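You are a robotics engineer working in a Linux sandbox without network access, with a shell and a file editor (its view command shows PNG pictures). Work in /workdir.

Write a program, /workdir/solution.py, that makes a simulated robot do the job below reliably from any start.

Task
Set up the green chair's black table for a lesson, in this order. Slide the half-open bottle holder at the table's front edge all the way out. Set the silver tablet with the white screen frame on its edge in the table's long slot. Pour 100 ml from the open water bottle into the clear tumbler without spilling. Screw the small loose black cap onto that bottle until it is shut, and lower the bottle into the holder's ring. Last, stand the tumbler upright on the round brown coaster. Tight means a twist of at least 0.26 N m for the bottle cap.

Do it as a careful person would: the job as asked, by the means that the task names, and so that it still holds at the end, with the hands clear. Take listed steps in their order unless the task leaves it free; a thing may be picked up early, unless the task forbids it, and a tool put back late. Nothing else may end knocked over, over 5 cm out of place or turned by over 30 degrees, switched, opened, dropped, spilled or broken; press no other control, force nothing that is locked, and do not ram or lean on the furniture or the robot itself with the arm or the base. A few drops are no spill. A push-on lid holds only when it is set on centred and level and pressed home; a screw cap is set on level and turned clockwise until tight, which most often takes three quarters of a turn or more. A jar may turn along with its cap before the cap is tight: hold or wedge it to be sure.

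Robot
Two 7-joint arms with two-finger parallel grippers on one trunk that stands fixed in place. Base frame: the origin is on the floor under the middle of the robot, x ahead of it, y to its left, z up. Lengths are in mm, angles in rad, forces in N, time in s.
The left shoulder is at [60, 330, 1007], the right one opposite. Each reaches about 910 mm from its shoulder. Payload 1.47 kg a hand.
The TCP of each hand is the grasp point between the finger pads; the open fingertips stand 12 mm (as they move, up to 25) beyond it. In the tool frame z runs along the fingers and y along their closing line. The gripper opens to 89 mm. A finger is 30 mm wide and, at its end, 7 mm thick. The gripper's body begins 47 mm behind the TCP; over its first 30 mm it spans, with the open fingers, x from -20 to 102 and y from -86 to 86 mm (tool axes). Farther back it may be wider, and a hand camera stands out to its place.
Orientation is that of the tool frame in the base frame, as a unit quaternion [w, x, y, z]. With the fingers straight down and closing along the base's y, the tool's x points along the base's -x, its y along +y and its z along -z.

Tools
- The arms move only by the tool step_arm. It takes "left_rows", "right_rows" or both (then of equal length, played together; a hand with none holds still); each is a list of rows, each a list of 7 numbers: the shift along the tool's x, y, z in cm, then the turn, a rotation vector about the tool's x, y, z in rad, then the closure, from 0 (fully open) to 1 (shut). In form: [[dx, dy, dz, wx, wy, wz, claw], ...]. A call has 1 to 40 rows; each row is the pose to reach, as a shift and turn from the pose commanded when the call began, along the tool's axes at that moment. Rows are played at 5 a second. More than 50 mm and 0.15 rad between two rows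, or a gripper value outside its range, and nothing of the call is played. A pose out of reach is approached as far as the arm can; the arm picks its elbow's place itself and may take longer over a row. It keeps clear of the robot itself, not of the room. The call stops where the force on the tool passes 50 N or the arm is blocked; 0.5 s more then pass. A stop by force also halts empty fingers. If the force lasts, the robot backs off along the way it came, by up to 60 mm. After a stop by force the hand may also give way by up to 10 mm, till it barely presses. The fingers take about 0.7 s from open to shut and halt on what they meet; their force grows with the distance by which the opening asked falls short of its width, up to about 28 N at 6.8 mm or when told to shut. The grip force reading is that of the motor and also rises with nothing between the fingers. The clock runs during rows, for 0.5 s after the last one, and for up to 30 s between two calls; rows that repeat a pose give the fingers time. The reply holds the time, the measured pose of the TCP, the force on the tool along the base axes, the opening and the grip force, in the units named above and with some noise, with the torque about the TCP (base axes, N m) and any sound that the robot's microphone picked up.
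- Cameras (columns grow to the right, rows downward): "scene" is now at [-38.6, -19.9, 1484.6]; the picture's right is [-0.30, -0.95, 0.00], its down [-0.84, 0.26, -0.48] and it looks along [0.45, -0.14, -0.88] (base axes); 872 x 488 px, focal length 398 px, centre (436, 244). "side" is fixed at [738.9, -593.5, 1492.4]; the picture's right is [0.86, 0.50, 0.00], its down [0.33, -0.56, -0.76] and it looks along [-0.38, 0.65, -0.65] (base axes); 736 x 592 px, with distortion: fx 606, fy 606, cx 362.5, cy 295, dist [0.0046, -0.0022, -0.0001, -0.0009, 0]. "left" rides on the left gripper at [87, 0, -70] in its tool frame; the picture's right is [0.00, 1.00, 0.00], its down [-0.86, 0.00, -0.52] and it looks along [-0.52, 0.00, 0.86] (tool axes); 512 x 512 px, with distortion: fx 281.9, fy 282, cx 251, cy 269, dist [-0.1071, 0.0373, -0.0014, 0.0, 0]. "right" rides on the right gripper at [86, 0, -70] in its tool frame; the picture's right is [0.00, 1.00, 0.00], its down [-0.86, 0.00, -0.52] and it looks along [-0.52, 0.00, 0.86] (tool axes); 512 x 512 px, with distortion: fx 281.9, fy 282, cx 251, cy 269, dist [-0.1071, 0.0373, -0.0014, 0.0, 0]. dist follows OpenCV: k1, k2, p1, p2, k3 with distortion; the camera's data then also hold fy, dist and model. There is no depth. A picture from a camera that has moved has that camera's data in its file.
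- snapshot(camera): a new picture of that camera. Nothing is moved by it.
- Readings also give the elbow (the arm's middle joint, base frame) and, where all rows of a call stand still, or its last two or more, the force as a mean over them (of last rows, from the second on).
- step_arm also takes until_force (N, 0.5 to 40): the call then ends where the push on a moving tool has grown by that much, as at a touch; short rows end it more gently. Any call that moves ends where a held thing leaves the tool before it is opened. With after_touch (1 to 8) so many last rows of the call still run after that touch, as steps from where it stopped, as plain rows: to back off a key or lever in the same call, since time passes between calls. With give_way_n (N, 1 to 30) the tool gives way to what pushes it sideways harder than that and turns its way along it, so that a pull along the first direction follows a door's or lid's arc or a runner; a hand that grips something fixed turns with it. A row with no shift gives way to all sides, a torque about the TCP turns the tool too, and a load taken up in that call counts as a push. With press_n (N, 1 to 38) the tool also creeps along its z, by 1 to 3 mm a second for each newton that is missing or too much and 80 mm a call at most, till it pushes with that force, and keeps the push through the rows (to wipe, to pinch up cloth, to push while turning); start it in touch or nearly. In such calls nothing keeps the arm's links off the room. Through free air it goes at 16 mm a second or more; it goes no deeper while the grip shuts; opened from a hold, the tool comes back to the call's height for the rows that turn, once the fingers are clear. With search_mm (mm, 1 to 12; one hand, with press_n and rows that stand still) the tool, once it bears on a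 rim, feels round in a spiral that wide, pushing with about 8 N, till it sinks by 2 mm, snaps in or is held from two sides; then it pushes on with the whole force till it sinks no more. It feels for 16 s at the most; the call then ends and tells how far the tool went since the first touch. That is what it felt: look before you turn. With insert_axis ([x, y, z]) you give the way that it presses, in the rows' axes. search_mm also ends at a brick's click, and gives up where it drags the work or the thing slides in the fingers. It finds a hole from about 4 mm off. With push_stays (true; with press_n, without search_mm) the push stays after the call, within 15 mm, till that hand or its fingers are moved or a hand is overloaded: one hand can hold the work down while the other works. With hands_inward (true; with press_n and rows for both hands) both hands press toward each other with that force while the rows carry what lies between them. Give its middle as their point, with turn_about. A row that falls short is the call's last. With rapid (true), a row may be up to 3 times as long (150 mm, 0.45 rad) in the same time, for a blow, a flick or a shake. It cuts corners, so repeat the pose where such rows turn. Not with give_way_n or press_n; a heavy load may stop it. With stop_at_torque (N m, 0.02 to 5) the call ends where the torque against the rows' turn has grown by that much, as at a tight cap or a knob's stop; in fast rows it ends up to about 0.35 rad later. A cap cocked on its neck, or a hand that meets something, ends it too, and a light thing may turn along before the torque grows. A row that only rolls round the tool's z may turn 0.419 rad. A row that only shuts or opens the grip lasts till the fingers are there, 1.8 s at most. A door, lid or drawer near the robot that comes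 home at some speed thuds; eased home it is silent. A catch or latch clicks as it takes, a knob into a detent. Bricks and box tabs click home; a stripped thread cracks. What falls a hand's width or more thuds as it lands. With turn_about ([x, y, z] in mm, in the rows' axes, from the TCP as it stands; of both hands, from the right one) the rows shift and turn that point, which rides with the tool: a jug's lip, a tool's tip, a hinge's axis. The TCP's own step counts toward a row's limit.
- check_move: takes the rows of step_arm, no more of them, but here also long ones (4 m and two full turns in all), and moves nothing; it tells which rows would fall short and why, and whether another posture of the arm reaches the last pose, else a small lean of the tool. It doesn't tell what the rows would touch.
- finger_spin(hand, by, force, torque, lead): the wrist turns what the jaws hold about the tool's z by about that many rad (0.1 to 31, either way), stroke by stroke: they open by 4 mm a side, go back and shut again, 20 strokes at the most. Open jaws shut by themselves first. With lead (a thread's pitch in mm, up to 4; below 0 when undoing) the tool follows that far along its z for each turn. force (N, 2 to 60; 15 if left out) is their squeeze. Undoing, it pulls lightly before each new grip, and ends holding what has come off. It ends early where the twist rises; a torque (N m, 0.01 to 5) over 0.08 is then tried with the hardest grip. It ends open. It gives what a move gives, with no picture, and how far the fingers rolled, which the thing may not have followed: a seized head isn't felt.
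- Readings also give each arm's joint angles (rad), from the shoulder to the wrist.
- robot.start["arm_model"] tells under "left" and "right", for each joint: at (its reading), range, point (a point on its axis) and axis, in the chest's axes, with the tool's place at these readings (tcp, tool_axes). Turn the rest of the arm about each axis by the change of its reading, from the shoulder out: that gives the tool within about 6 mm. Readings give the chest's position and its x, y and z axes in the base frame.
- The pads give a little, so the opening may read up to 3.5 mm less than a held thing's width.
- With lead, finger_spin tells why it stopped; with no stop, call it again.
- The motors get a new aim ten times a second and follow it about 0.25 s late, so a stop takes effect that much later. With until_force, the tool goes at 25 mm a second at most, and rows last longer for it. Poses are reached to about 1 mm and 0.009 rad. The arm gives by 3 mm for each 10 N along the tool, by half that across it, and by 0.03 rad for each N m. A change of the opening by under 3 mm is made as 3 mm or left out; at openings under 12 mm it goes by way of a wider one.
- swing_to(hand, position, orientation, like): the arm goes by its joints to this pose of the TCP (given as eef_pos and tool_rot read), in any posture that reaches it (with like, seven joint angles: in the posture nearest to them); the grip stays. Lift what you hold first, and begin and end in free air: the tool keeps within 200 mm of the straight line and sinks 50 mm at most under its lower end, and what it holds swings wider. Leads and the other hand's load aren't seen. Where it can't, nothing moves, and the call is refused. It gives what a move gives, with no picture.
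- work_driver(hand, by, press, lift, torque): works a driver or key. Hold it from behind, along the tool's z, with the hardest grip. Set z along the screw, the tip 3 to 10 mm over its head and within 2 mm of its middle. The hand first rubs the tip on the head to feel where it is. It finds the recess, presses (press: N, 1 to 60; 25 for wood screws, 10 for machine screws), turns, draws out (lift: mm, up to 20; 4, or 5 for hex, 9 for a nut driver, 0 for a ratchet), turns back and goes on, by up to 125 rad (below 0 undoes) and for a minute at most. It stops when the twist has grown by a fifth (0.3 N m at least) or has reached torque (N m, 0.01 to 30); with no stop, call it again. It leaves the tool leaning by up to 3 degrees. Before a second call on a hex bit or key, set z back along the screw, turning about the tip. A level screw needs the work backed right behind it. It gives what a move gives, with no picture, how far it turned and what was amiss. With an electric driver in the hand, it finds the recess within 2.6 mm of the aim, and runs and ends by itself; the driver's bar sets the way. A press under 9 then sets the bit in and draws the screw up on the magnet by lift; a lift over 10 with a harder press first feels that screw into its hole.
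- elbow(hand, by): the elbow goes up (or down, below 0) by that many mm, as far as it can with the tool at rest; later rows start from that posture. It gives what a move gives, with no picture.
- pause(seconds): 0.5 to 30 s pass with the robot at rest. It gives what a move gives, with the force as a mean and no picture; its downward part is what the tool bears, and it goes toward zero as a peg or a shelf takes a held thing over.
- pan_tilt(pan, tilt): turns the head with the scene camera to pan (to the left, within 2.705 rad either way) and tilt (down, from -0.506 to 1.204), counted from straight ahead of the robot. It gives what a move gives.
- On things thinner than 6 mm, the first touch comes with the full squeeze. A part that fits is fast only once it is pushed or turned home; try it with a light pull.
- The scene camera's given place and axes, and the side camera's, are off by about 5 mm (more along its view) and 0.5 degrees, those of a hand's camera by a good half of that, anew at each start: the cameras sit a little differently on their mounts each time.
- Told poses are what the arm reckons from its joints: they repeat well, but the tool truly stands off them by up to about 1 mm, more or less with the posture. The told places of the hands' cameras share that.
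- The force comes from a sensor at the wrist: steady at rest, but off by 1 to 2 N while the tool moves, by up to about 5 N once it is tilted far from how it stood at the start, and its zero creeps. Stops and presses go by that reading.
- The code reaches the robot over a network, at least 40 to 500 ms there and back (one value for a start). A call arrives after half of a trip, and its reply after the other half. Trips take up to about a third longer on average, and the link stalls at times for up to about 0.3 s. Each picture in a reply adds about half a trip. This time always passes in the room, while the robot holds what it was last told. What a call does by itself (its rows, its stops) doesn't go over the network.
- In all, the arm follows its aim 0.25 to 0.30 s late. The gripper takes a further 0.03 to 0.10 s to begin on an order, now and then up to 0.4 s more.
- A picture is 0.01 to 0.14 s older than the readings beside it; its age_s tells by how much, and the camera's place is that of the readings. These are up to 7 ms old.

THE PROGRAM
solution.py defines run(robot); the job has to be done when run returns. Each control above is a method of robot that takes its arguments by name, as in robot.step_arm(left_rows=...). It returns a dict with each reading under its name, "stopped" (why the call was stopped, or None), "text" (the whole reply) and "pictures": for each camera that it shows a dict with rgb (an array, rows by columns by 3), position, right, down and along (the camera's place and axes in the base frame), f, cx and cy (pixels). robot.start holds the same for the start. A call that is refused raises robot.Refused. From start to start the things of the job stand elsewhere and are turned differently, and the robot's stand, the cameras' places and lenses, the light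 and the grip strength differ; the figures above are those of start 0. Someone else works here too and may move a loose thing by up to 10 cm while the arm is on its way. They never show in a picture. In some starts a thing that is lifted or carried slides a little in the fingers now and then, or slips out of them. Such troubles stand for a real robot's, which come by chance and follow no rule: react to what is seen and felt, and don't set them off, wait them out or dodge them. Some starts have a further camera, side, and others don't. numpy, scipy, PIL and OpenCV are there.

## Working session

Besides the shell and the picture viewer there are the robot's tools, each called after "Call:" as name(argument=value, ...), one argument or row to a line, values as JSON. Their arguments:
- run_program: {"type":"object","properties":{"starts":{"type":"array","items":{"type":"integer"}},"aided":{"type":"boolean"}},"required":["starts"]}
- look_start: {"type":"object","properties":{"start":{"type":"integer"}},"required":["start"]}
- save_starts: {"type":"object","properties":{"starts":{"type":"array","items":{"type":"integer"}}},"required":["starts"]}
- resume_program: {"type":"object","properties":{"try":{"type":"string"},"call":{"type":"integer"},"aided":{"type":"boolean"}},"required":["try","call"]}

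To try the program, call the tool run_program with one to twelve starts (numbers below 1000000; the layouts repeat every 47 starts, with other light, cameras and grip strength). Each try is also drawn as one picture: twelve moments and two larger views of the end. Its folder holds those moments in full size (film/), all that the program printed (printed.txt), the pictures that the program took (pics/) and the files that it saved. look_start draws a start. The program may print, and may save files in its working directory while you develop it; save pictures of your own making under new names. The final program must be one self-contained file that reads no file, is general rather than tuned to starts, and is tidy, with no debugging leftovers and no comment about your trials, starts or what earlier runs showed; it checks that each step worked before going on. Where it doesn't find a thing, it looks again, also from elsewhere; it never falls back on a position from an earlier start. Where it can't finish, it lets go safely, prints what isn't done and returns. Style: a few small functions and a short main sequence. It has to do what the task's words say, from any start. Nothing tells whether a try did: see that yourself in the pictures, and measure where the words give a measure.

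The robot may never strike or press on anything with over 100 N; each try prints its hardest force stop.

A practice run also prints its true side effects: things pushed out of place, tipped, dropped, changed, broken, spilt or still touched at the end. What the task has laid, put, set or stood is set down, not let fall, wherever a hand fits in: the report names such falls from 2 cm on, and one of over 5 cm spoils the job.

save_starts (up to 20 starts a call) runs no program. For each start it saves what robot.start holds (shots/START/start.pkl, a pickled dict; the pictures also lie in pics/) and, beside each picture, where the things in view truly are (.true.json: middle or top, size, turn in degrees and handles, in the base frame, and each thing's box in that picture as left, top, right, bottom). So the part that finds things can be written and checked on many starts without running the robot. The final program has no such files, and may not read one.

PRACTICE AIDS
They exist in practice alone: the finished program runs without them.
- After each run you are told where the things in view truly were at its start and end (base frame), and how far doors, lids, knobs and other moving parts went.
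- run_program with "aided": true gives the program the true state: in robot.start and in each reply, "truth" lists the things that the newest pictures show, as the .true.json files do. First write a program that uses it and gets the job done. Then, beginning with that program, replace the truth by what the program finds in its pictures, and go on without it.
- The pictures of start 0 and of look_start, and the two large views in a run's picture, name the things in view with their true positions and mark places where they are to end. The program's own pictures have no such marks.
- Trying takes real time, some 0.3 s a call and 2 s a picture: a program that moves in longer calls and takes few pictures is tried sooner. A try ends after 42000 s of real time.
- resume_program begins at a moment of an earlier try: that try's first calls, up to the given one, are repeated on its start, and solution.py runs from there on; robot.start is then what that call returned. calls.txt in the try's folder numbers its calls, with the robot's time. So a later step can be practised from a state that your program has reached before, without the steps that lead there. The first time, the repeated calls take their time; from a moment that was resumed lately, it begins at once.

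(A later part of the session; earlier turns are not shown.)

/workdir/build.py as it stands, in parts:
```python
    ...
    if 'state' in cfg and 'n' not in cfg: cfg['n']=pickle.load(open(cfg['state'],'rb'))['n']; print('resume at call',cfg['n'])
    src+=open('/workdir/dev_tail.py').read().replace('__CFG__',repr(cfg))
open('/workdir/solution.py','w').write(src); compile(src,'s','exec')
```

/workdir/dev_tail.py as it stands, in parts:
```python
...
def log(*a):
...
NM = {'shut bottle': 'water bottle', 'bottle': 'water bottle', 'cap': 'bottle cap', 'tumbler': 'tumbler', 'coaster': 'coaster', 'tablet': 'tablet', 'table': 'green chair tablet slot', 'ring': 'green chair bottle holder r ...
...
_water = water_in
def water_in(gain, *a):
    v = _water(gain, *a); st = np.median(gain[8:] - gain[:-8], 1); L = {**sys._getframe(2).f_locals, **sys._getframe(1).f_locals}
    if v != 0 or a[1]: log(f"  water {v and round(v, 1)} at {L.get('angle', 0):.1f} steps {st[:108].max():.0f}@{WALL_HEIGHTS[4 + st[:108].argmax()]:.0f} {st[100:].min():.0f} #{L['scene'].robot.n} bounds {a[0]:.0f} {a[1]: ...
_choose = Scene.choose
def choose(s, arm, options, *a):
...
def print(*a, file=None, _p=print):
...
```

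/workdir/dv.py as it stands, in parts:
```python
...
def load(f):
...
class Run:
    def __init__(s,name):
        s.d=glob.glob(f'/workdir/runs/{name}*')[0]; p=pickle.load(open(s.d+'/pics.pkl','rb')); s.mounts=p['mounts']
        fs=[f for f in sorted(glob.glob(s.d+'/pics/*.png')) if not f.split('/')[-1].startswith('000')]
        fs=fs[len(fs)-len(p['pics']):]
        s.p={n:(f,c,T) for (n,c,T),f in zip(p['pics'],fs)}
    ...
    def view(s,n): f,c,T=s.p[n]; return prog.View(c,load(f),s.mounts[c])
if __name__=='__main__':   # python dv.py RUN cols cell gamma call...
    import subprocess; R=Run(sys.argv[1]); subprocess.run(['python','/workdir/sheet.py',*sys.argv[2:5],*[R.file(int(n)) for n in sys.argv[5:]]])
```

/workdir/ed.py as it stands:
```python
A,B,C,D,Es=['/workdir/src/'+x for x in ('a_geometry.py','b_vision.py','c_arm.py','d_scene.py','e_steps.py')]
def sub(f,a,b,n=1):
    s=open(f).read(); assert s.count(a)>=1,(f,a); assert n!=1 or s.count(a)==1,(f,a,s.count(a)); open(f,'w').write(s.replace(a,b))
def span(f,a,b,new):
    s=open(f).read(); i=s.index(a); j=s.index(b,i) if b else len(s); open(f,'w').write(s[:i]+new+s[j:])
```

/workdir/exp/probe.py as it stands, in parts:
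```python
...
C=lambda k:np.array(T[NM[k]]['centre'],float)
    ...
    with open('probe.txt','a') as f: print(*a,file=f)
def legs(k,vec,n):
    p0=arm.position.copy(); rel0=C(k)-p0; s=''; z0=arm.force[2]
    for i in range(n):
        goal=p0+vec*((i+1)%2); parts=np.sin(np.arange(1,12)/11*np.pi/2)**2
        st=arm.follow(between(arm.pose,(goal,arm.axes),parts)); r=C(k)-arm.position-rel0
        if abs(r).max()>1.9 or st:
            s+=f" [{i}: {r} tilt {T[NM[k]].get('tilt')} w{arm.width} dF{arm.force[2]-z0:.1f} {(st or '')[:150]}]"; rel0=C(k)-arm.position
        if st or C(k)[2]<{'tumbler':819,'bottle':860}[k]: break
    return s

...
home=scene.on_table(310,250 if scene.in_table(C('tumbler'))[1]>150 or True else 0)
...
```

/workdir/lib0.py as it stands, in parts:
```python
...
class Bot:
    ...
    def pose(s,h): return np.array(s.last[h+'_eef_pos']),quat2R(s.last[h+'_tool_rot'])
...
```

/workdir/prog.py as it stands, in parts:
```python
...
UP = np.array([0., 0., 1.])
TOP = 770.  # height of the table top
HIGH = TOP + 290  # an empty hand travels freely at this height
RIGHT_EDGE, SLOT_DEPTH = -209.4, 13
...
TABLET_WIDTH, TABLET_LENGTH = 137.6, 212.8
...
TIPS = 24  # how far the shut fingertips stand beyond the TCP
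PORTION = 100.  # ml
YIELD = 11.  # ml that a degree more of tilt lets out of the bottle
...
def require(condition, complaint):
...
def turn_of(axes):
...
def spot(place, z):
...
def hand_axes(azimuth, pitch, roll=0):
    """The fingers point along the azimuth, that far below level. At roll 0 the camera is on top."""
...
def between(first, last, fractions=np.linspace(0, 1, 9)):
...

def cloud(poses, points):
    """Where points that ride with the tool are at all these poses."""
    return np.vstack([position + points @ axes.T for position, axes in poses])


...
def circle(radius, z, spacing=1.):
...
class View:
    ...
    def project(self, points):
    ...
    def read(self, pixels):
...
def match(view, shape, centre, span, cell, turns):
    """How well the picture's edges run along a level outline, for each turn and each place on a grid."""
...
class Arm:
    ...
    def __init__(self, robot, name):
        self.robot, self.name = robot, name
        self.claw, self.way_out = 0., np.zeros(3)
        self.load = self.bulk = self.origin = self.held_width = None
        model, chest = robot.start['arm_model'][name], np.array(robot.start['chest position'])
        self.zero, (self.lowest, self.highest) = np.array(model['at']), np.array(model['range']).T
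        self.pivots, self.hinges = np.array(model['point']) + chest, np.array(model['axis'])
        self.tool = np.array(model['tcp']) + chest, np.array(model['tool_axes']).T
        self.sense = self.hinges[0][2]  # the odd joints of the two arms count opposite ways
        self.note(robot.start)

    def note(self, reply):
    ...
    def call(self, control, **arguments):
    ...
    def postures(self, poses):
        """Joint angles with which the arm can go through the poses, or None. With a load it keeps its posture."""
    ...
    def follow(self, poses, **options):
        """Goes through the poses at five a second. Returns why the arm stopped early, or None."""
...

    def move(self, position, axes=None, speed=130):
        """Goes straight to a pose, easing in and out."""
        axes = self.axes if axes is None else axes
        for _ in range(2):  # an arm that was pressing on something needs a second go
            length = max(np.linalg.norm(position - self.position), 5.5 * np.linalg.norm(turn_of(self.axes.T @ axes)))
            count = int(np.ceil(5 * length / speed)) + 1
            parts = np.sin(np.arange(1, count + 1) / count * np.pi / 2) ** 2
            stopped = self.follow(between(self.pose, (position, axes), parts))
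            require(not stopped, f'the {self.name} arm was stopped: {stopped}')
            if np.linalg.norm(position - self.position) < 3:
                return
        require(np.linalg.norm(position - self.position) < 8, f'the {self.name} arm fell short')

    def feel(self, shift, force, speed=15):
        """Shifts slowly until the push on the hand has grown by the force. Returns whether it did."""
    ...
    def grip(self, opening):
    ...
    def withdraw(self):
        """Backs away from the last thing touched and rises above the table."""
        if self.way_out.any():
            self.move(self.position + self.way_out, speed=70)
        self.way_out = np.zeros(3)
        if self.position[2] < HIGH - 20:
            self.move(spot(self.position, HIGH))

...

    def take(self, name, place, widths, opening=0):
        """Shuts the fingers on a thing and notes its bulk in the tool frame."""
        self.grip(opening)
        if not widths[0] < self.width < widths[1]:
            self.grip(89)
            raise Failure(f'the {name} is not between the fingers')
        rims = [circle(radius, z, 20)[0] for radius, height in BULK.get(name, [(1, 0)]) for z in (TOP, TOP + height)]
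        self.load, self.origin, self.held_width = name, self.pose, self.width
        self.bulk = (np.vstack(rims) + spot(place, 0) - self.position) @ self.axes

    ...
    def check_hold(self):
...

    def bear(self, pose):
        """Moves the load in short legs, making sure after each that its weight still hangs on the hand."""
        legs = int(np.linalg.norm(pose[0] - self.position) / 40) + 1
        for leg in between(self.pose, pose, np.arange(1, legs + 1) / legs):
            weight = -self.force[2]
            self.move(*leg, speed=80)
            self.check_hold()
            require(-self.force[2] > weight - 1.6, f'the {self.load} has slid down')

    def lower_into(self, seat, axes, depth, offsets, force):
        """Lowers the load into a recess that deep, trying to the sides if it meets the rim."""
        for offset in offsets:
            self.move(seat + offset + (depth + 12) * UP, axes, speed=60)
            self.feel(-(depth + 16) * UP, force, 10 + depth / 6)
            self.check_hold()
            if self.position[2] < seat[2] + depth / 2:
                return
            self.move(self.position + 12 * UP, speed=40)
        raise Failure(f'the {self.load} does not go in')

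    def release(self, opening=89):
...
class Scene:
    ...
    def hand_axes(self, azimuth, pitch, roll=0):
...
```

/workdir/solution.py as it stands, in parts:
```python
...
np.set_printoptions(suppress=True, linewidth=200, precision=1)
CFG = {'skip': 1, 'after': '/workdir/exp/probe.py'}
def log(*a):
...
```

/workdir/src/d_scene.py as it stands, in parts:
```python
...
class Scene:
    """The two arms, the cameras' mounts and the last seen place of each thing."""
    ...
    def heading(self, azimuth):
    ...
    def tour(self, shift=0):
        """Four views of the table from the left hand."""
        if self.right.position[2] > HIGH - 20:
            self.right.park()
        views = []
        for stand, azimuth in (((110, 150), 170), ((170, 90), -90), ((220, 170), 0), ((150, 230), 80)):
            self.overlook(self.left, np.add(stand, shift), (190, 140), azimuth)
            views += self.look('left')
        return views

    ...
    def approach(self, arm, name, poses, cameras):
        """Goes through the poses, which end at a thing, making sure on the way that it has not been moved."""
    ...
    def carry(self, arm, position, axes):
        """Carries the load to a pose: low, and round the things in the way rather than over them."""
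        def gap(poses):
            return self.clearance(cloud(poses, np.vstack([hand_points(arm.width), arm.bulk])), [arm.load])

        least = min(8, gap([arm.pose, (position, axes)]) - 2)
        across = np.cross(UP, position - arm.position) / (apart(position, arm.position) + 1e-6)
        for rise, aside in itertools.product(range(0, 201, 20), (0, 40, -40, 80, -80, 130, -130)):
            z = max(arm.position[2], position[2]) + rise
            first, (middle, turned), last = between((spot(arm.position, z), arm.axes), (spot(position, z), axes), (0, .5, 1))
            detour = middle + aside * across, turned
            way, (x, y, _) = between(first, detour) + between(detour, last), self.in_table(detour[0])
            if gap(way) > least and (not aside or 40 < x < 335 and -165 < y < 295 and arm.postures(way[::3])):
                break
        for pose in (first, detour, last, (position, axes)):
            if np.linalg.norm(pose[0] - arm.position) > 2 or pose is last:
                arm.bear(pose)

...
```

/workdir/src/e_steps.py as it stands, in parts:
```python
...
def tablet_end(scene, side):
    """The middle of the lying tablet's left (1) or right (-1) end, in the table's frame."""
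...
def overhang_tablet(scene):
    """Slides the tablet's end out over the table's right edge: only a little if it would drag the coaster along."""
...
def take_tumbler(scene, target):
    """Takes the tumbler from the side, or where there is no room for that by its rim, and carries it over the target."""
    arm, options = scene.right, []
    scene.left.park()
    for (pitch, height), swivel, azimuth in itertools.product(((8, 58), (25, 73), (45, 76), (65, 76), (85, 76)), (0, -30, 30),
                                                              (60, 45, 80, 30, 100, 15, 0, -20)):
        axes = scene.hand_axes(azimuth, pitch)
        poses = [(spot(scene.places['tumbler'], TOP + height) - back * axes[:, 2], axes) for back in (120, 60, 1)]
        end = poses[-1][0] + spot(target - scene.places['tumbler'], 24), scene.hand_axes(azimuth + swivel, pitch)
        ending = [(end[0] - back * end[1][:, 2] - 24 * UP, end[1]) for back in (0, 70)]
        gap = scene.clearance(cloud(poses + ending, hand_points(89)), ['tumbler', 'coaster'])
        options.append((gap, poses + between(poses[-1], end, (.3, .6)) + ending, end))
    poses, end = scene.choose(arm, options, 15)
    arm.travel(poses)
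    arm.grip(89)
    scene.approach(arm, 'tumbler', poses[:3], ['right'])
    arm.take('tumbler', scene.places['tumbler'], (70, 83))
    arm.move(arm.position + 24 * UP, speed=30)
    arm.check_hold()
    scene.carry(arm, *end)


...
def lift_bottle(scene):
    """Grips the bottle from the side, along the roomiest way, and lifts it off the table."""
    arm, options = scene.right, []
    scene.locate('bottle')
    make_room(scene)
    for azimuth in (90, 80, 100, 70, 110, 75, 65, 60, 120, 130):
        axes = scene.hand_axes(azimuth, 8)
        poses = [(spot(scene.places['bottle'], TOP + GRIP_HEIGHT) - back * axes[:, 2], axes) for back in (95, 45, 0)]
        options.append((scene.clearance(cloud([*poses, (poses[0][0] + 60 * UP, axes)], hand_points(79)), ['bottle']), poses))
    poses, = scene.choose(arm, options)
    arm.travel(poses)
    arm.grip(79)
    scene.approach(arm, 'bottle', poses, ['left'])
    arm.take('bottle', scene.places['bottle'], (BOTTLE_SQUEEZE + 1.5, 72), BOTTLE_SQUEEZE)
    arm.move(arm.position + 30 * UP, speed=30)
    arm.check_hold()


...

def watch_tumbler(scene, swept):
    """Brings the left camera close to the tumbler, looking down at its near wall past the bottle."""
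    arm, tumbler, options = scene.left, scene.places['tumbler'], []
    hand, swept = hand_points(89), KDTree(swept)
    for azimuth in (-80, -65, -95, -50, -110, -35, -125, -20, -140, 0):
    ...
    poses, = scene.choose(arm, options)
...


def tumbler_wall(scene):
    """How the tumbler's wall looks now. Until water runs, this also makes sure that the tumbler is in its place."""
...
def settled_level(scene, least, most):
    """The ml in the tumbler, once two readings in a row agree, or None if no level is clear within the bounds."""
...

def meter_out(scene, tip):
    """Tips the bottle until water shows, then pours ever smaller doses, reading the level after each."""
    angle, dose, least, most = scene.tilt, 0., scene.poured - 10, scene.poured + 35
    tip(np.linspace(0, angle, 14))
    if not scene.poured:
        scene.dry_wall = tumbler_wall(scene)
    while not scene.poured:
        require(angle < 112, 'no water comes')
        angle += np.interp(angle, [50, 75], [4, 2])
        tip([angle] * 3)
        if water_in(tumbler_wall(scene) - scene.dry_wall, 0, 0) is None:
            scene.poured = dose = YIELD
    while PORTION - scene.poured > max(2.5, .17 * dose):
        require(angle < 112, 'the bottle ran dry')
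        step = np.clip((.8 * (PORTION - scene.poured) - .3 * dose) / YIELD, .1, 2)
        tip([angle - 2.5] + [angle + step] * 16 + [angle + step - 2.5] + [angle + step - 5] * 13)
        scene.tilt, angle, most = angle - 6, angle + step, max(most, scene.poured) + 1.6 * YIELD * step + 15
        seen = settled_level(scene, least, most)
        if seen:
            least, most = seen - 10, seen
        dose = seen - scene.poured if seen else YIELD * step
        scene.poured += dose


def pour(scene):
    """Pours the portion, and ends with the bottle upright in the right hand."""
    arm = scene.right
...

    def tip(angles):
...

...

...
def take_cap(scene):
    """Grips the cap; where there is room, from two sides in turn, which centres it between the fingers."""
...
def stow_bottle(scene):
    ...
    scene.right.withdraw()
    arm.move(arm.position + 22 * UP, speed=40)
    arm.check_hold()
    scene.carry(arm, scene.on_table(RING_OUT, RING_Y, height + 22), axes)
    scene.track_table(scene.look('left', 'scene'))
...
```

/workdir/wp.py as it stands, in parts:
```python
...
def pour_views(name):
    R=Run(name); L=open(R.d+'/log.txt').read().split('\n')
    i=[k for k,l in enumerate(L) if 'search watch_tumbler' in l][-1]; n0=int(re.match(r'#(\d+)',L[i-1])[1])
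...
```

```bash
cd /workdir && cat > t8.py <<'E'
from dv import *
from prog import *
import re,pickle
def tip_views(name):
    R=Run(name); C={c['n']:c for c in pickle.load(open(R.d+'/pics.pkl','rb'))['calls']}
    L=open(R.d+'/log.txt').read().split('\n')
    i=[k for k,l in enumerate(L) if 'watch_tumbler/move' in l][-1]; n0=int(re.match(r'#(\d+)',L[i])[1])
    out=[]
    for n in range(n0+1,n0+30):
        if n in R.p and R.p[n][1]=='left':
            c=C[n]; ax=Rotation.from_quat(np.roll(c['right_tool_rot'],-1)).as_matrix(); out.append((n,np.array(c['right_eef_pos']),ax))
    return R,out
def bottle_axis(ax):  # tool frame direction of the bottle's axis
    return ax@(hand_axes(0,8).T@UP)
if __name__=='__main__':
  rows=[]
  for name in sys.argv[1:]:
    R,o=tip_views(name); row=[]
    for n,p,ax in (o[3],o[7],o[10]):
        v=R.view(n); im=(255*(v.picture['rgb'][...,::-1]/255)**.75).astype(np.uint8).copy(); im=cv2.resize(im,None,fx=2,fy=2,interpolation=2); u=bottle_axis(ax)
        a=np.cross(u,[1,0,0.]); a/=np.linalg.norm(a); b=np.cross(u,a); t=np.linspace(0,6.28,14)[:,None]
        for r,h in ((13,114),(17.3,98)):
            for q in v.project(p+h*u+r*(np.cos(t)*a+np.sin(t)*b)): cv2.circle(im,(int(q[0]*2),int(q[1]*2)),1,(0,255,255),-1)
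        cv2.putText(im,f'{np.degrees(np.arccos(u[2])):.0f}',(270,30),0,.8,(0,255,0)); row.append(im[:400,250:780])
    rows.append(np.hstack(row))
  cv2.imwrite('v/a.png',np.vstack(rows))
E
python t8.py 033_start113 033_start115 033_start120
```

```text
Traceback (most recent call last):
  File "/workdir/t8.py", line 18, in <module>
    R,o=tip_views(name); row=[]
        ~~~~~~~~~^^^^^^
  File "/workdir/t8.py", line 11, in tip_views
    c=C[n]; ax=Rotation.from_quat(np.roll(c['right_tool_rot'],-1)).as_matrix(); out.append((n,np.array(c['right_eef_pos']),ax))
                                          ~^^^^^^^^^^^^^^^^^^
KeyError: 'right_tool_rot'
```

View /workdir/v/a.png

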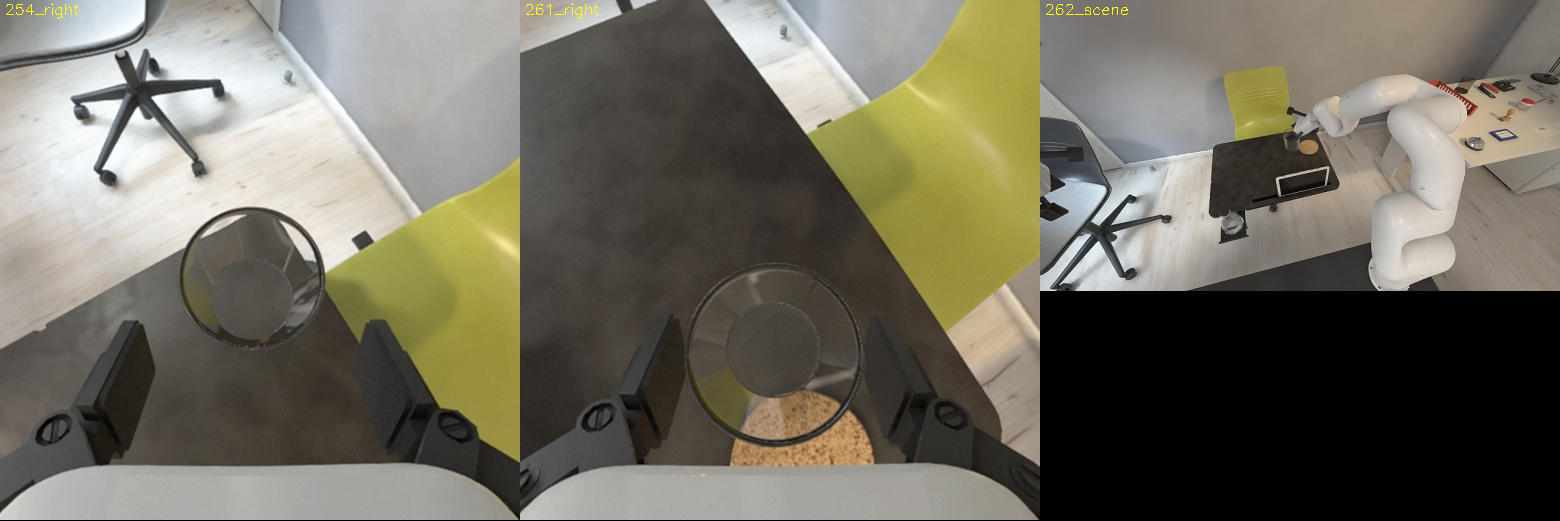

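```bash
cd /workdir && sed -i "s/c=C\[n\]; ax/c=C[n-1]; ax/" t8.py && python t8.py 033_start113 033_start115 033_start120
```

```text
(no output)
```

View /workdir/v/a.png

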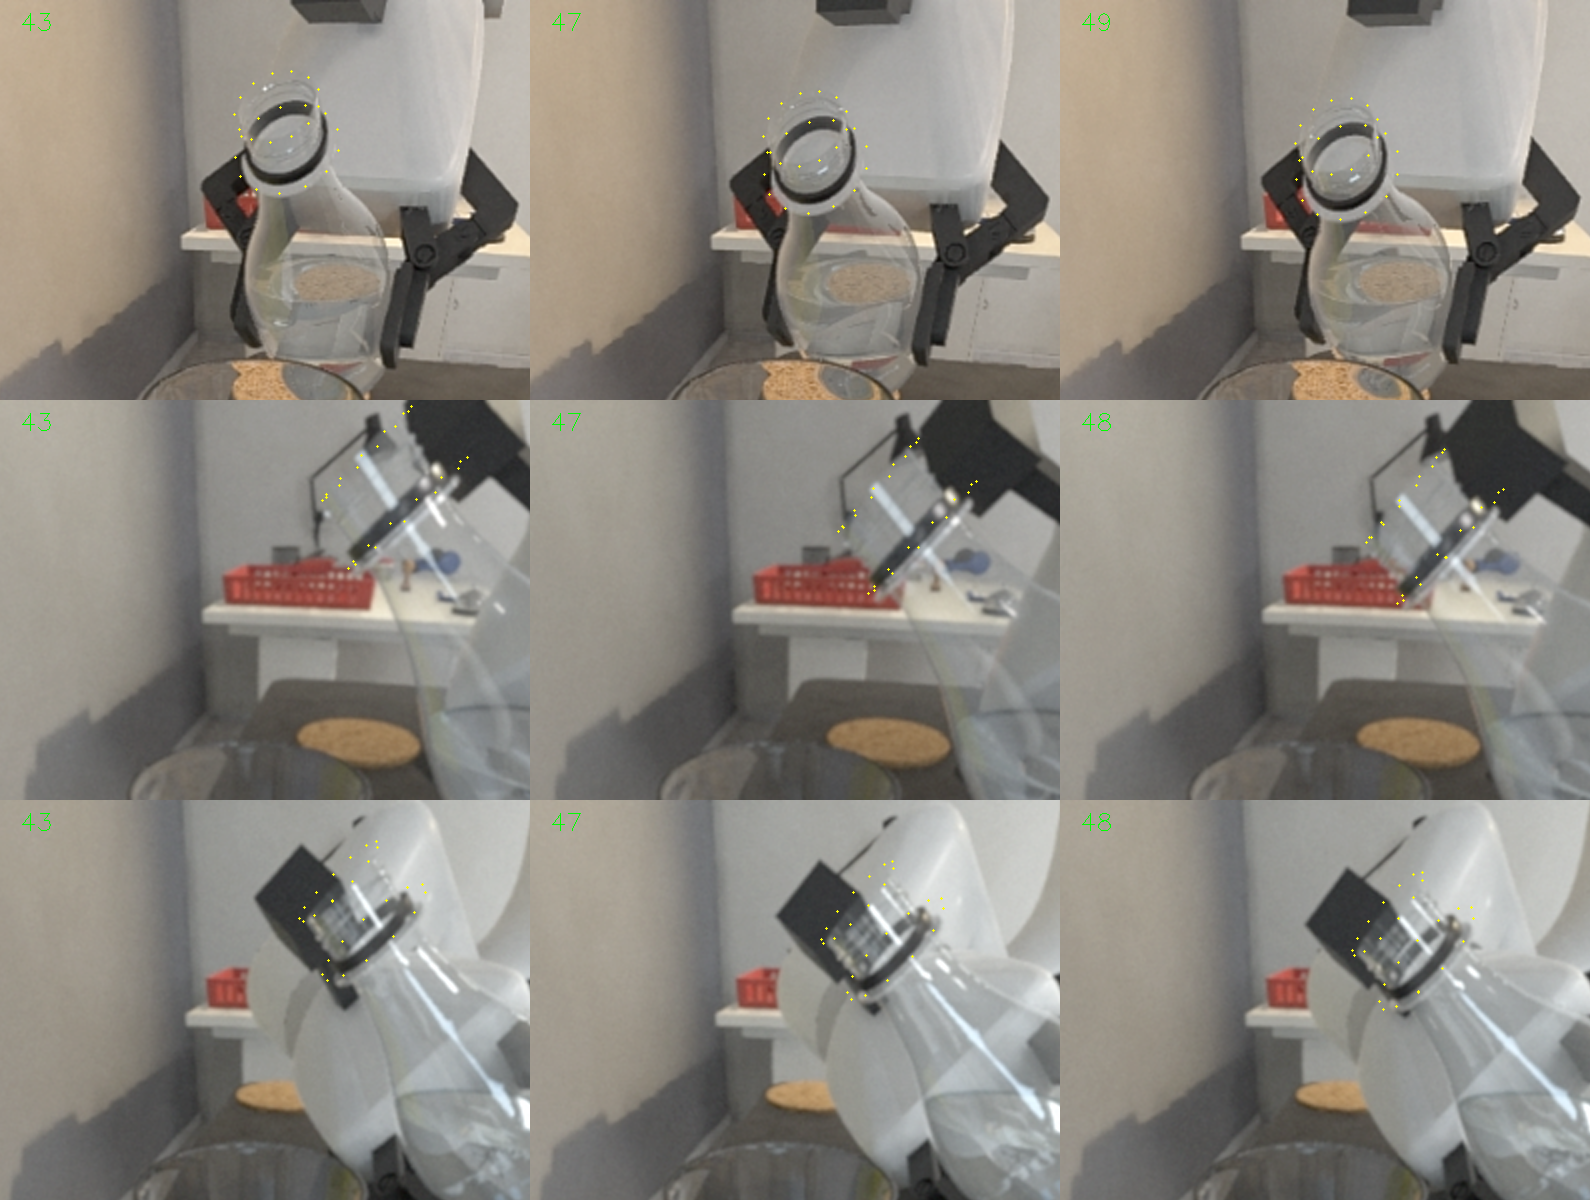

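```bash
cd /workdir && python - <<'E'
from t8 import *
R,o=tip_views('033_start113')
print([(n,round(float(np.degrees(np.arccos(bottle_axis(ax)[2]))),1),p[2]) for n,p,ax in o])
E
for d in runs/033*; do echo "$d $(grep '  water' $d/log.txt | awk '{printf "%s@%s ",$2,$4}')"; done
```

```text
[(159, 42.0, np.float64(864.2)), (161, 45.8, np.float64(864.0)), (163, 43.3, np.float64(864.4)), (165, 43.3, np.float64(864.4)), (167, 44.9, np.float64(863.6)), (169, 44.9, np.float64(863.6)), (171, 47.0, np.float64(864.0)), (173, 47.0, np.float64(864.0)), (175, 47.9, np.float64(864.4)), (177, 47.9, np.float64(864.4)), (179, 48.5, np.float64(864.2)), (181, 48.5, np.float64(864.2)), (183, 48.8, np.float64(863.4)), (185, 48.8, np.float64(863.4))]
runs/033_start101 0.0@48.0 0.0@48.0 0.0@50.0 0.0@50.0 0.0@52.0 0.0@52.0 0.0@53.1 0.0@53.1 0.0@53.6 0.0@53.6 0.0@53.8 0.0@53.8 0.0@54.0 0.0@54.0 
runs/033_start107 0.0@48.0 0.0@48.0 0.0@50.0 0.0@50.0 0.0@52.0 0.0@52.0 0.0@53.1 0.0@53.1 0.0@53.6 0.0@53.6 0.0@53.8 0.0@53.8 0.0@54.0 0.0@54.0 
runs/033_start112 0.0@48.0 0.0@48.0 0.0@50.0 0.0@50.0 0.0@52.0 0.0@52.0 0.0@53.1 0.0@53.1 0.0@53.6 0.0@53.6 0.0@53.8 0.0@53.8 0.0@54.0 0.0@54.0 
runs/033_start113 0.0@48.0 0.0@48.0 0.0@50.0 0.0@50.0 0.0@52.0 0.0@52.0 0.0@53.1 0.0@53.1 0.0@53.6 0.0@53.6 0.0@53.8 0.0@53.8 0.0@54.0 0.0@54.0 
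runs/033_start115 0.0@48.0 0.0@48.0 0.0@50.0 0.0@50.0 0.0@52.0 0.0@52.0 0.0@53.1 0.0@53.1 0.0@53.6 0.0@53.6 0.0@53.8 0.0@53.8 0.0@54.0 0.0@54.0 
runs/033_start116 0.0@48.0 0.0@48.0 0.0@50.0 0.0@50.0 0.0@52.0 0.0@52.0 0.0@53.1 0.0@53.1 0.0@53.6 0.0@53.6 0.0@53.8 0.0@53.8 0.0@54.0 0.0@54.0 
runs/033_start117 0.0@48.0 0.0@48.0 0.0@50.0 0.0@50.0 0.0@52.0 0.0@52.0 0.0@53.1 0.0@53.1 0.0@53.6 0.0@53.6 0.0@53.8 0.0@53.8 0.0@54.0 0.0@54.0 
runs/033_start119 0.0@48.0 0.0@48.0 0.0@50.0 0.0@50.0 0.0@52.0 0.0@52.0 0.0@53.1 0.0@53.1 0.0@53.6 0.0@53.6 0.0@53.8 0.0@53.8 0.0@54.0 0.0@54.0 
runs/033_start120 0.0@48.0 0.0@48.0 0.0@50.0 0.0@50.0 0.0@52.0 0.0@52.0 0.0@53.1 0.0@53.1 0.0@53.6 0.0@53.6 0.0@53.8 0.0@53.8 0.0@54.0 0.0@54.0 
runs/033_start125 0.0@48.0 0.0@48.0 0.0@50.0 0.0@50.0 0.0@52.0 0.0@52.0 0.0@53.1 0.0@53.1 0.0@53.6 0.0@53.6 0.0@53.8 0.0@53.8 0.0@54.0 0.0@54.0 
runs/033_start156 0.0@48.0 0.0@48.0 0.0@50.0 0.0@50.0 0.0@52.0 0.0@52.0 0.0@53.1 0.0@53.1 0.0@53.6 0.0@53.6 0.0@53.8 0.0@53.8 0.0@54.0 0.0@54.0 
runs/033_start99 0.0@48.0 0.0@48.0 0.0@50.0 0.0@50.0 0.0@52.0 0.0@52.0 0.0@53.1 0.0@53.1 0.0@53.6 0.0@53.6 0.0@53.8 0.0@53.8 0.0@54.0 0.0@54.0 
```

```bash
cd /workdir && python - <<'E'
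from ed import *
T='dev_tail.py'
sub(T,'free {_water(gain, 0, 300)}"); return v','free {_water(gain, 0, 300)}")\n    return v')
span(Es,"def meter_out","def pour(",'''def meter_out(scene, tip):
    """Tips the bottle until water shows, then pours ever smaller doses, reading the level after each."""
    angle, dose, least, most = scene.tilt, 0., scene.poured - 10, scene.poured + 35
    tip(np.linspace(0, angle, 14))
    if not scene.poured:
        scene.dry_wall = tumbler_wall(scene)
    while PORTION - scene.poured > max(2.5, .17 * dose):
        require(angle < 112, 'the bottle ran dry')
        if scene.poured:
            step = np.clip((.8 * (PORTION - scene.poured) - .3 * dose) / YIELD, .1, 2)
            tip([angle - 2.5] + [angle + step] * 16 + [angle + step - 2.5] + [angle + step - 5] * 13)
            most = max(most, scene.poured) + 1.6 * YIELD * step + 15
            seen = settled_level(scene, least, most)
        else:
            step, most = np.interp(angle, [50, 75], [4, 2]), 35
            tip([angle + step] * 3)
            seen = water_in(tumbler_wall(scene) - scene.dry_wall, 0, 0)
        if seen is None:  # there is water but no clear level, so the dose is reckoned from the tilt
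            dose = YIELD * (step if scene.poured else 1)
        else:
            dose, least, most = seen - scene.poured, seen - 10, seen
        scene.poured, scene.tilt, angle = scene.poured + dose, max(scene.tilt, angle - 6), angle + step
    print(f'The tumbler holds about {scene.poured:.0f} ml.')


''')
sub(Es,"    watch_tumbler(scene, swept)\n\n","    watch_tumbler(scene, swept)\n    arm.check_aloft()\n\n")
span(C,"    def bear(self","    def lower_into",'''    def check_aloft(self):
        """Dips the load towards the table, which it meets only if it has slid down in the fingers."""
        self.check_hold()
        position, height = self.position, cloud([self.pose], self.bulk)[:, 2].min() - TOP
        require(not self.feel((13 - height) * UP, 2.5, 20), f'the {self.load} has slid down')
        self.move(position)
        self.check_hold()

    def lift(self, height):
        self.move(self.position + height * UP, speed=30)
        self.check_aloft()

    def bear(self, pose):
        """Moves the load slowly and in short legs, and halts if it drags or no longer hangs on the hand."""
        count = int(distance(self.pose, pose) / 10) + 1
        poses = between(self.pose, pose, np.arange(count + 1) / count)
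        for first in range(-7, count + 1, 8):
            before = self.force[2]
            stopped = self.follow(poses[max(first, 0):first + 8], until_force=3)
            self.check_hold()
            require(not stopped and self.force[2] < before + 1.6, f'the {self.load} drags')

''')
sub(C,"""            length = max(np.linalg.norm(position - self.position), 5.5 * np.linalg.norm(turn_of(self.axes.T @ axes)))
            count = int(np.ceil(5 * length / speed)) + 1
""","""            count = int(np.ceil(5 * distance(self.pose, (position, axes)) / speed)) + 1
""")
sub(A,"def cloud(poses",'''def distance(first, last):
    """How far apart two poses are, with a degree of turn counted as 5.5 mm."""
    return max(np.linalg.norm(last[0] - first[0]), 5.5 * np.linalg.norm(turn_of(first[1].T @ last[1])))


def cloud(poses''')
sub(C,"def move(self, position, axes=None, speed=130):","def move(self, position, axes=None, speed=130, slack=8):")
sub(C,"np.linalg.norm(position - self.position) < 8, f'the","np.linalg.norm(position - self.position) < slack, f'the")
span(C,"        if self.position[2] < HIGH - 20:","    def take(self",'''        if self.position[2] < HIGH - 40:
            self.move(spot(self.position, HIGH), slack=40)

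    def swing(self, poses):
        """Goes by the joints to the first pose, in a posture that suits them all."""
        track = self.postures(poses)
        require(track, f'the {self.name} arm has no posture for the move')
        self.call('swing_to', hand=self.name, position=poses[0][0].tolist(), like=track[0].tolist(),
                  orientation=np.roll(Rotation.from_matrix(poses[0][1]).as_quat(), 1).tolist())

    def travel(self, poses):
        """Takes the empty hand over the table to above the first pose."""
        poses = [(spot(poses[0][0], max(HIGH, poses[0][0][2])), poses[0][1]), *poses]
        self.withdraw()
        try:
            self.swing(poses)
        except self.robot.Refused:  # the posture changes too much for one swing
            self.swing([self.home])
            self.swing(poses)

    def park(self):
        if np.linalg.norm(self.position - self.home[0]) > 20:
            self.travel([self.home])

''')
sub(C,"        self.note(robot.start)\n","        self.home = np.array([330, -480 * self.sense, HIGH + 40]), hand_axes(60 * self.sense, 90)\n        self.note(robot.start)\n")
sub(D,"if self.right.position[2] > HIGH - 20:","if self.right.load is None:")
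sub(Es,"""    arm.move(arm.position + 24 * UP, speed=30)
    arm.check_hold()
""","    arm.lift(24)\n")
sub(Es,"""    arm.move(arm.position + 30 * UP, speed=30)
    arm.check_hold()
""","    arm.lift(30)\n")
sub(Es,"""    arm.move(arm.position + 22 * UP, speed=40)
    arm.check_hold()
""","    arm.lift(22)\n")
sub(D,"""        for pose in (first, detour, last, (position, axes)):
            if np.linalg.norm(pose[0] - arm.position) > 2 or pose is last:
""","""        for pose in (first, detour if aside else last, last, (position, axes)):
            if distance(arm.pose, pose) > 4:
""")
E
cat > exp/probe2.py <<'E'
s=open('/workdir/exp/probe.py').read(); exec(s[:s.index("def legs(")])
def rel(k,arm):
    t=T[NM[k]]; return f"{(C(k)-arm.position)@arm.axes} z{C(k)[2]:.0f} tilt{t.get('tilt')} yaw{t.get('yaw')}"
def sync(*a):
    for k in ('bottle','tumbler','cap','coaster','tablet'): scene.places[k]=spot(C(k),0)
    scene.places['tablet'][2]=(T['tablet']['yaw']+90)%180-90
    return True
Scene.confirm=sync; Scene.locate=sync; Scene.track_table=lambda *a:None; Scene.recognise=lambda *a:True; sync()
arm=scene.left
for rep in range(5):
    try:
        take_cap(scene); arm.way_out=np.zeros(3); s='cap '+rel('cap',arm); p=arm.position
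        arm.move(spot(p,994)); arm.move(spot(p,994)+[0,-100,0]);arm.move(spot(p,994)); s+=' > '+rel('cap',arm); arm.move(p+12*UP); arm.feel(-16*UP,2.5); out(s)
    except Failure as e: arm.call('pause',seconds=2); out('cap FAIL',str(e)[:110],arm.position,C('cap'),T[NM['cap']].get('tilt'))
    arm.release(50); arm.withdraw(); sync()
    if abs(C('cap')[2]-777)>3: break
arm=scene.right
for rep in range(4):
    overhang_tablet(scene); scene.left.park(); tablet=scene.places['tablet']; along=heading(tablet[2]+90)
    inset = TABLET_LENGTH / 2 - min(21, RIGHT_EDGE - tablet_end(scene, -1)[1] - TIPS - 6)
    poses=[(spot(tablet, TOP + 5) - (inset + back) * along, hand_axes(tablet[2] + 94, 0, 90)) for back in (70, 45, 0)]
    arm.travel(poses); arm.grip(44); scene.approach(arm,'tablet',poses[:-1]+poses[-1:],[]); arm.take('tablet',tablet,(4,12)); p,ax=arm.pose; s='tablet '+rel('tablet',arm)
    try:
        arm.move(p+25*UP,speed=40); s+=' > '+rel('tablet',arm)
        arm.move(spot(p,TOP+94),scene.hand_axes(90,4),speed=110); s+=' > '+rel('tablet',arm)
        arm.move(arm.position+[-40,0,0],speed=30); arm.move(arm.position+[40,0,0],speed=30); s+=' > '+rel('tablet',arm)
        arm.move(p+25*UP,ax,speed=110); arm.move(p,speed=30); out(s)
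    except Failure as e: arm.call('pause',seconds=2); out('FAIL',s,str(e)[:110],arm.position,C('tablet'),T['tablet'].get('tilt'),T['tablet'].get('yaw')); break
    arm.release(44); arm.withdraw(); sync()
E
python build.py dev skip=1 after=exp/probe2.py
```

```text
(no output)
```

Call:
run_program(
  starts=[117,119,201,202,204],
  aided=true,
)

```text
start 117: the program ran to its end; ended at 372 s after 172 calls; force stops 0; side effects: chair holder was not taken as far as it goes; picture: runs/036_start117/film.png
truly, at the start (base frame, mm): green chair bottle holder middle [401.0, 164.0, 759.0], slid to 60.0 (shut 0.0, open 102.0); tablet middle [551.0, -170.0, 776.0], turned -180.0 degrees; green chair tablet slot top [415.0, -85.0, 757.0], turned -89.0 degrees; water bottle middle [625.0, 6.0, 857.0], turned -121.0 degrees; tumbler middle [725.0, 193.0, 816.0], turned -31.0 degrees; green chair bottle holder ring top [376.0, 163.0, 710.0], turned -89.0 degrees; coaster middle [668.0, -118.0, 773.0], turned -107.0 degrees; bottle cap middle [570.0, 150.0, 777.0], turned -90.0 degrees; green chair holder stirrup middle [394.0, 164.0, 724.0], turned to -37.1 degrees (shut -90.0, open 0.0); green chair table middle [598.0, -21.0, 761.0], turned to -0.0 degrees (shut 0.0, open 268.0)
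truly, at the end (base frame, mm): green chair bottle holder middle [401.0, 163.0, 759.0], slid to 60.2 (shut 0.0, open 102.0); tablet middle [551.0, -216.0, 775.0], turned -176.0 degrees; green chair tablet slot top [416.0, -86.0, 757.0], turned -88.0 degrees; water bottle middle [626.0, 5.0, 857.0], turned -121.0 degrees; tumbler middle [725.0, 192.0, 816.0], turned -31.0 degrees; green chair bottle holder ring top [377.0, 162.0, 710.0], turned -88.0 degrees; coaster middle [669.0, -145.0, 773.0], turned -82.0 degrees
truly, parts that move: green chair bottle holder slides from 0 (shut) to 102 (open) mm: 60 at the start, 60 to 60.2 on the way, 60.2 at the end; green chair holder stirrup turns from -90 (shut) to 0 (open) degrees: -37.1 at the start, -37.1 to -36.9 on the way, -36.9 at the end; green chair table turns from 0 (shut) to 268 (open) degrees: -0 at the start, -0 to -0 on the way, -0 at the end; green chair table bracket turns from 0 (shut) to -100 (open) degrees: 0 at the start, 0 to 0 on the way, 0 at the end

start 119: the program ran to its end; ended at 336 s after 153 calls; force stops 0; side effects: chair holder was not taken as far as it goes; picture: runs/036_start119/film.png
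truly, at the start (base frame, mm): green chair bottle holder middle [351.0, 164.0, 759.0], slid to 60.0 (shut 0.0, open 102.0); tablet middle [500.0, -170.0, 775.0], turned -179.0 degrees; green chair tablet slot top [364.0, -85.0, 757.0], turned -89.0 degrees; water bottle middle [524.0, 39.0, 857.0], turned -71.0 degrees; tumbler middle [643.0, -7.0, 816.0], turned 173.0 degrees; green chair bottle holder ring top [326.0, 164.0, 710.0], turned -89.0 degrees; coaster middle [648.0, -221.0, 773.0], turned -131.0 degrees; bottle cap middle [520.0, 150.0, 777.0], turned -90.0 degrees; green chair table middle [548.0, -21.0, 761.0], turned to -0.0 degrees (shut 0.0, open 268.0); green chair holder stirrup middle [344.0, 164.0, 724.0], turned to -37.1 degrees (shut -90.0, open 0.0)
truly, at the end (base frame, mm): green chair bottle holder middle [351.0, 164.0, 759.0], slid to 60.1 (shut 0.0, open 102.0); tablet middle [491.0, -250.0, 775.0], turned -169.0 degrees; green chair tablet slot top [365.0, -85.0, 757.0], turned -89.0 degrees; water bottle middle [524.0, 39.0, 857.0], turned -71.0 degrees; tumbler middle [644.0, -7.0, 816.0], turned 173.0 degrees; green chair bottle holder ring top [327.0, 163.0, 710.0], turned -89.0 degrees; coaster middle [649.0, -221.0, 773.0], turned -131.0 degrees
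truly, parts that move: green chair bottle holder slides from 0 (shut) to 102 (open) mm: 60 at the start, 60 to 60.1 on the way, 60.1 at the end; green chair table turns from 0 (shut) to 268 (open) degrees: -0 at the start, -0 to -0 on the way, -0 at the end; green chair holder stirrup turns from -90 (shut) to 0 (open) degrees: -37.1 at the start, -37.1 to -37 on the way, -37 at the end

start 201: the program ran to its end; ended at 381 s after 152 calls; force stops 0; side effects: chair holder was not taken as far as it goes; picture: runs/036_start201/film.png
truly, at the start (base frame, mm): green chair bottle holder middle [301.0, 164.0, 759.0], slid to 60.0 (shut 0.0, open 102.0); tablet middle [450.0, -170.0, 775.0], turned -179.0 degrees; green chair tablet slot top [314.0, -85.0, 757.0], turned -89.0 degrees; water bottle middle [480.0, 49.0, 857.0], turned -122.0 degrees; tumbler middle [588.0, -5.0, 816.0], turned 176.0 degrees; green chair bottle holder ring top [276.0, 164.0, 710.0], turned -89.0 degrees; coaster middle [631.0, -219.0, 773.0], turned 4.0 degrees; bottle cap middle [470.0, 150.0, 777.0], turned -90.0 degrees; green chair table middle [498.0, -21.0, 761.0], turned to -0.0 degrees (shut 0.0, open 268.0); green chair holder stirrup middle [294.0, 164.0, 724.0], turned to -37.1 degrees (shut -90.0, open 0.0)
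truly, at the end (base frame, mm): green chair bottle holder middle [301.0, 164.0, 759.0], slid to 60.1 (shut 0.0, open 102.0); tablet middle [448.0, -251.0, 775.0], turned -175.0 degrees; green chair tablet slot top [315.0, -85.0, 757.0], turned -89.0 degrees; water bottle middle [480.0, 49.0, 857.0], turned -122.0 degrees; tumbler middle [588.0, -5.0, 816.0], turned 176.0 degrees; green chair bottle holder ring top [276.0, 163.0, 710.0], turned -89.0 degrees; coaster middle [631.0, -219.0, 773.0], turned 4.0 degrees
truly, parts that move: green chair bottle holder slides from 0 (shut) to 102 (open) mm: 60 at the start, 60 to 60.1 on the way, 60.1 at the end; green chair table turns from 0 (shut) to 268 (open) degrees: -0 at the start, -0 to -0 on the way, -0 at the end; green chair holder stirrup turns from -90 (shut) to 0 (open) degrees: -37.1 at the start, -37.1 to -37 on the way, -37 at the end; green chair table bracket turns from 0 (shut) to -100 (open) degrees: 0 at the start, 0 to 0 on the way, 0 at the end; green chair swing arm turns from 0 (shut) to -75 (open) degrees: 0 at the start, 0 to 0 on the way, 0 at the end

start 202: the program ran to its end; ended at 401 s after 184 calls; force stops 0; side effects: chair holder was not taken as far as it goes; picture: runs/036_start202/film.png
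truly, at the start (base frame, mm): green chair bottle holder middle [351.0, 164.0, 759.0], slid to 60.0 (shut 0.0, open 102.0); tablet middle [502.0, -170.0, 775.0], turned -180.0 degrees; green chair tablet slot top [365.0, -85.0, 757.0], turned -89.0 degrees; water bottle middle [529.0, 5.0, 857.0], turned -90.0 degrees; tumbler middle [645.0, 168.0, 816.0], turned -107.0 degrees; green chair bottle holder ring top [326.0, 164.0, 710.0], turned -89.0 degrees; coaster middle [644.0, -35.0, 773.0], turned -26.0 degrees; bottle cap middle [520.0, 150.0, 777.0], turned -90.0 degrees; green chair holder stirrup middle [344.0, 164.0, 724.0], turned to -37.1 degrees (shut -90.0, open 0.0); green chair table middle [548.0, -21.0, 761.0], turned to -0.0 degrees (shut 0.0, open 268.0)
truly, at the end (base frame, mm): green chair bottle holder middle [351.0, 163.0, 759.0], slid to 60.2 (shut 0.0, open 102.0); tablet middle [495.0, -253.0, 775.0], turned -173.0 degrees; green chair tablet slot top [366.0, -85.0, 757.0], turned -88.0 degrees; water bottle middle [531.0, 5.0, 857.0], turned -90.0 degrees; tumbler middle [646.0, 168.0, 816.0], turned -107.0 degrees; green chair bottle holder ring top [327.0, 163.0, 710.0], turned -88.0 degrees; coaster middle [645.0, -35.0, 773.0], turned -26.0 degrees
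truly, parts that move: green chair bottle holder slides from 0 (shut) to 102 (open) mm: 60 at the start, 60 to 60.2 on the way, 60.2 at the end; green chair holder stirrup turns from -90 (shut) to 0 (open) degrees: -37.1 at the start, -37.1 to -36.9 on the way, -36.9 at the end; green chair table turns from 0 (shut) to 268 (open) degrees: -0 at the start, -0 to -0 on the way, -0 at the end; green chair table bracket turns from 0 (shut) to -100 (open) degrees: 0 at the start, 0 to 0.1 on the way, 0.1 at the end; green chair swing arm turns from 0 (shut) to -75 (open) degrees: -0 at the start, -0 to -0 on the way, -0 at the end

start 204: the program ran to its end; ended at 499 s after 204 calls; force stops 0; side effects: chair holder was not taken as far as it goes; picture: runs/036_start204/film.png
truly, at the start (base frame, mm): green chair bottle holder middle [301.0, 214.0, 759.0], slid to 60.0 (shut 0.0, open 102.0); tablet middle [449.0, -119.0, 776.0], turned -179.0 degrees; green chair tablet slot top [315.0, -35.0, 757.0], turned -89.0 degrees; water bottle middle [485.0, 66.0, 857.0], turned -165.0 degrees; tumbler middle [582.0, 69.0, 816.0], turned 0.0 degrees; green chair bottle holder ring top [276.0, 213.0, 710.0], turned -89.0 degrees; coaster middle [560.0, -108.0, 773.0], turned -39.0 degrees; bottle cap middle [470.0, 200.0, 777.0], turned -90.0 degrees; green chair table middle [498.0, 29.0, 761.0], turned to -0.0 degrees (shut 0.0, open 268.0); green chair holder stirrup middle [294.0, 214.0, 724.0], turned to -37.1 degrees (shut -90.0, open 0.0)
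truly, at the end (base frame, mm): green chair bottle holder middle [302.0, 214.0, 759.0], slid to 60.2 (shut 0.0, open 102.0); tablet middle [430.0, -200.0, 775.0], turned -179.0 degrees; green chair tablet slot top [316.0, -35.0, 757.0], turned -89.0 degrees; water bottle middle [486.0, 66.0, 857.0], turned -165.0 degrees; tumbler middle [583.0, 69.0, 816.0], turned 0.0 degrees; green chair bottle holder ring top [277.0, 213.0, 710.0], turned -89.0 degrees; coaster middle [561.0, -143.0, 773.0], turned -27.0 degrees
truly, parts that move: green chair bottle holder slides from 0 (shut) to 102 (open) mm: 60 at the start, 60 to 60.2 on the way, 60.2 at the end; green chair table turns from 0 (shut) to 268 (open) degrees: -0 at the start, -0 to -0 on the way, -0 at the end; green chair holder stirrup turns from -90 (shut) to 0 (open) degrees: -37.1 at the start, -37.1 to -36.9 on the way, -36.9 at the end; green chair table bracket turns from 0 (shut) to -100 (open) degrees: 0 at the start, 0 to 0 on the way, 0 at the end; green chair swing arm turns from 0 (shut) to -75 (open) degrees: -0 at the start, -0 to -0 on the way, -0 at the end
```

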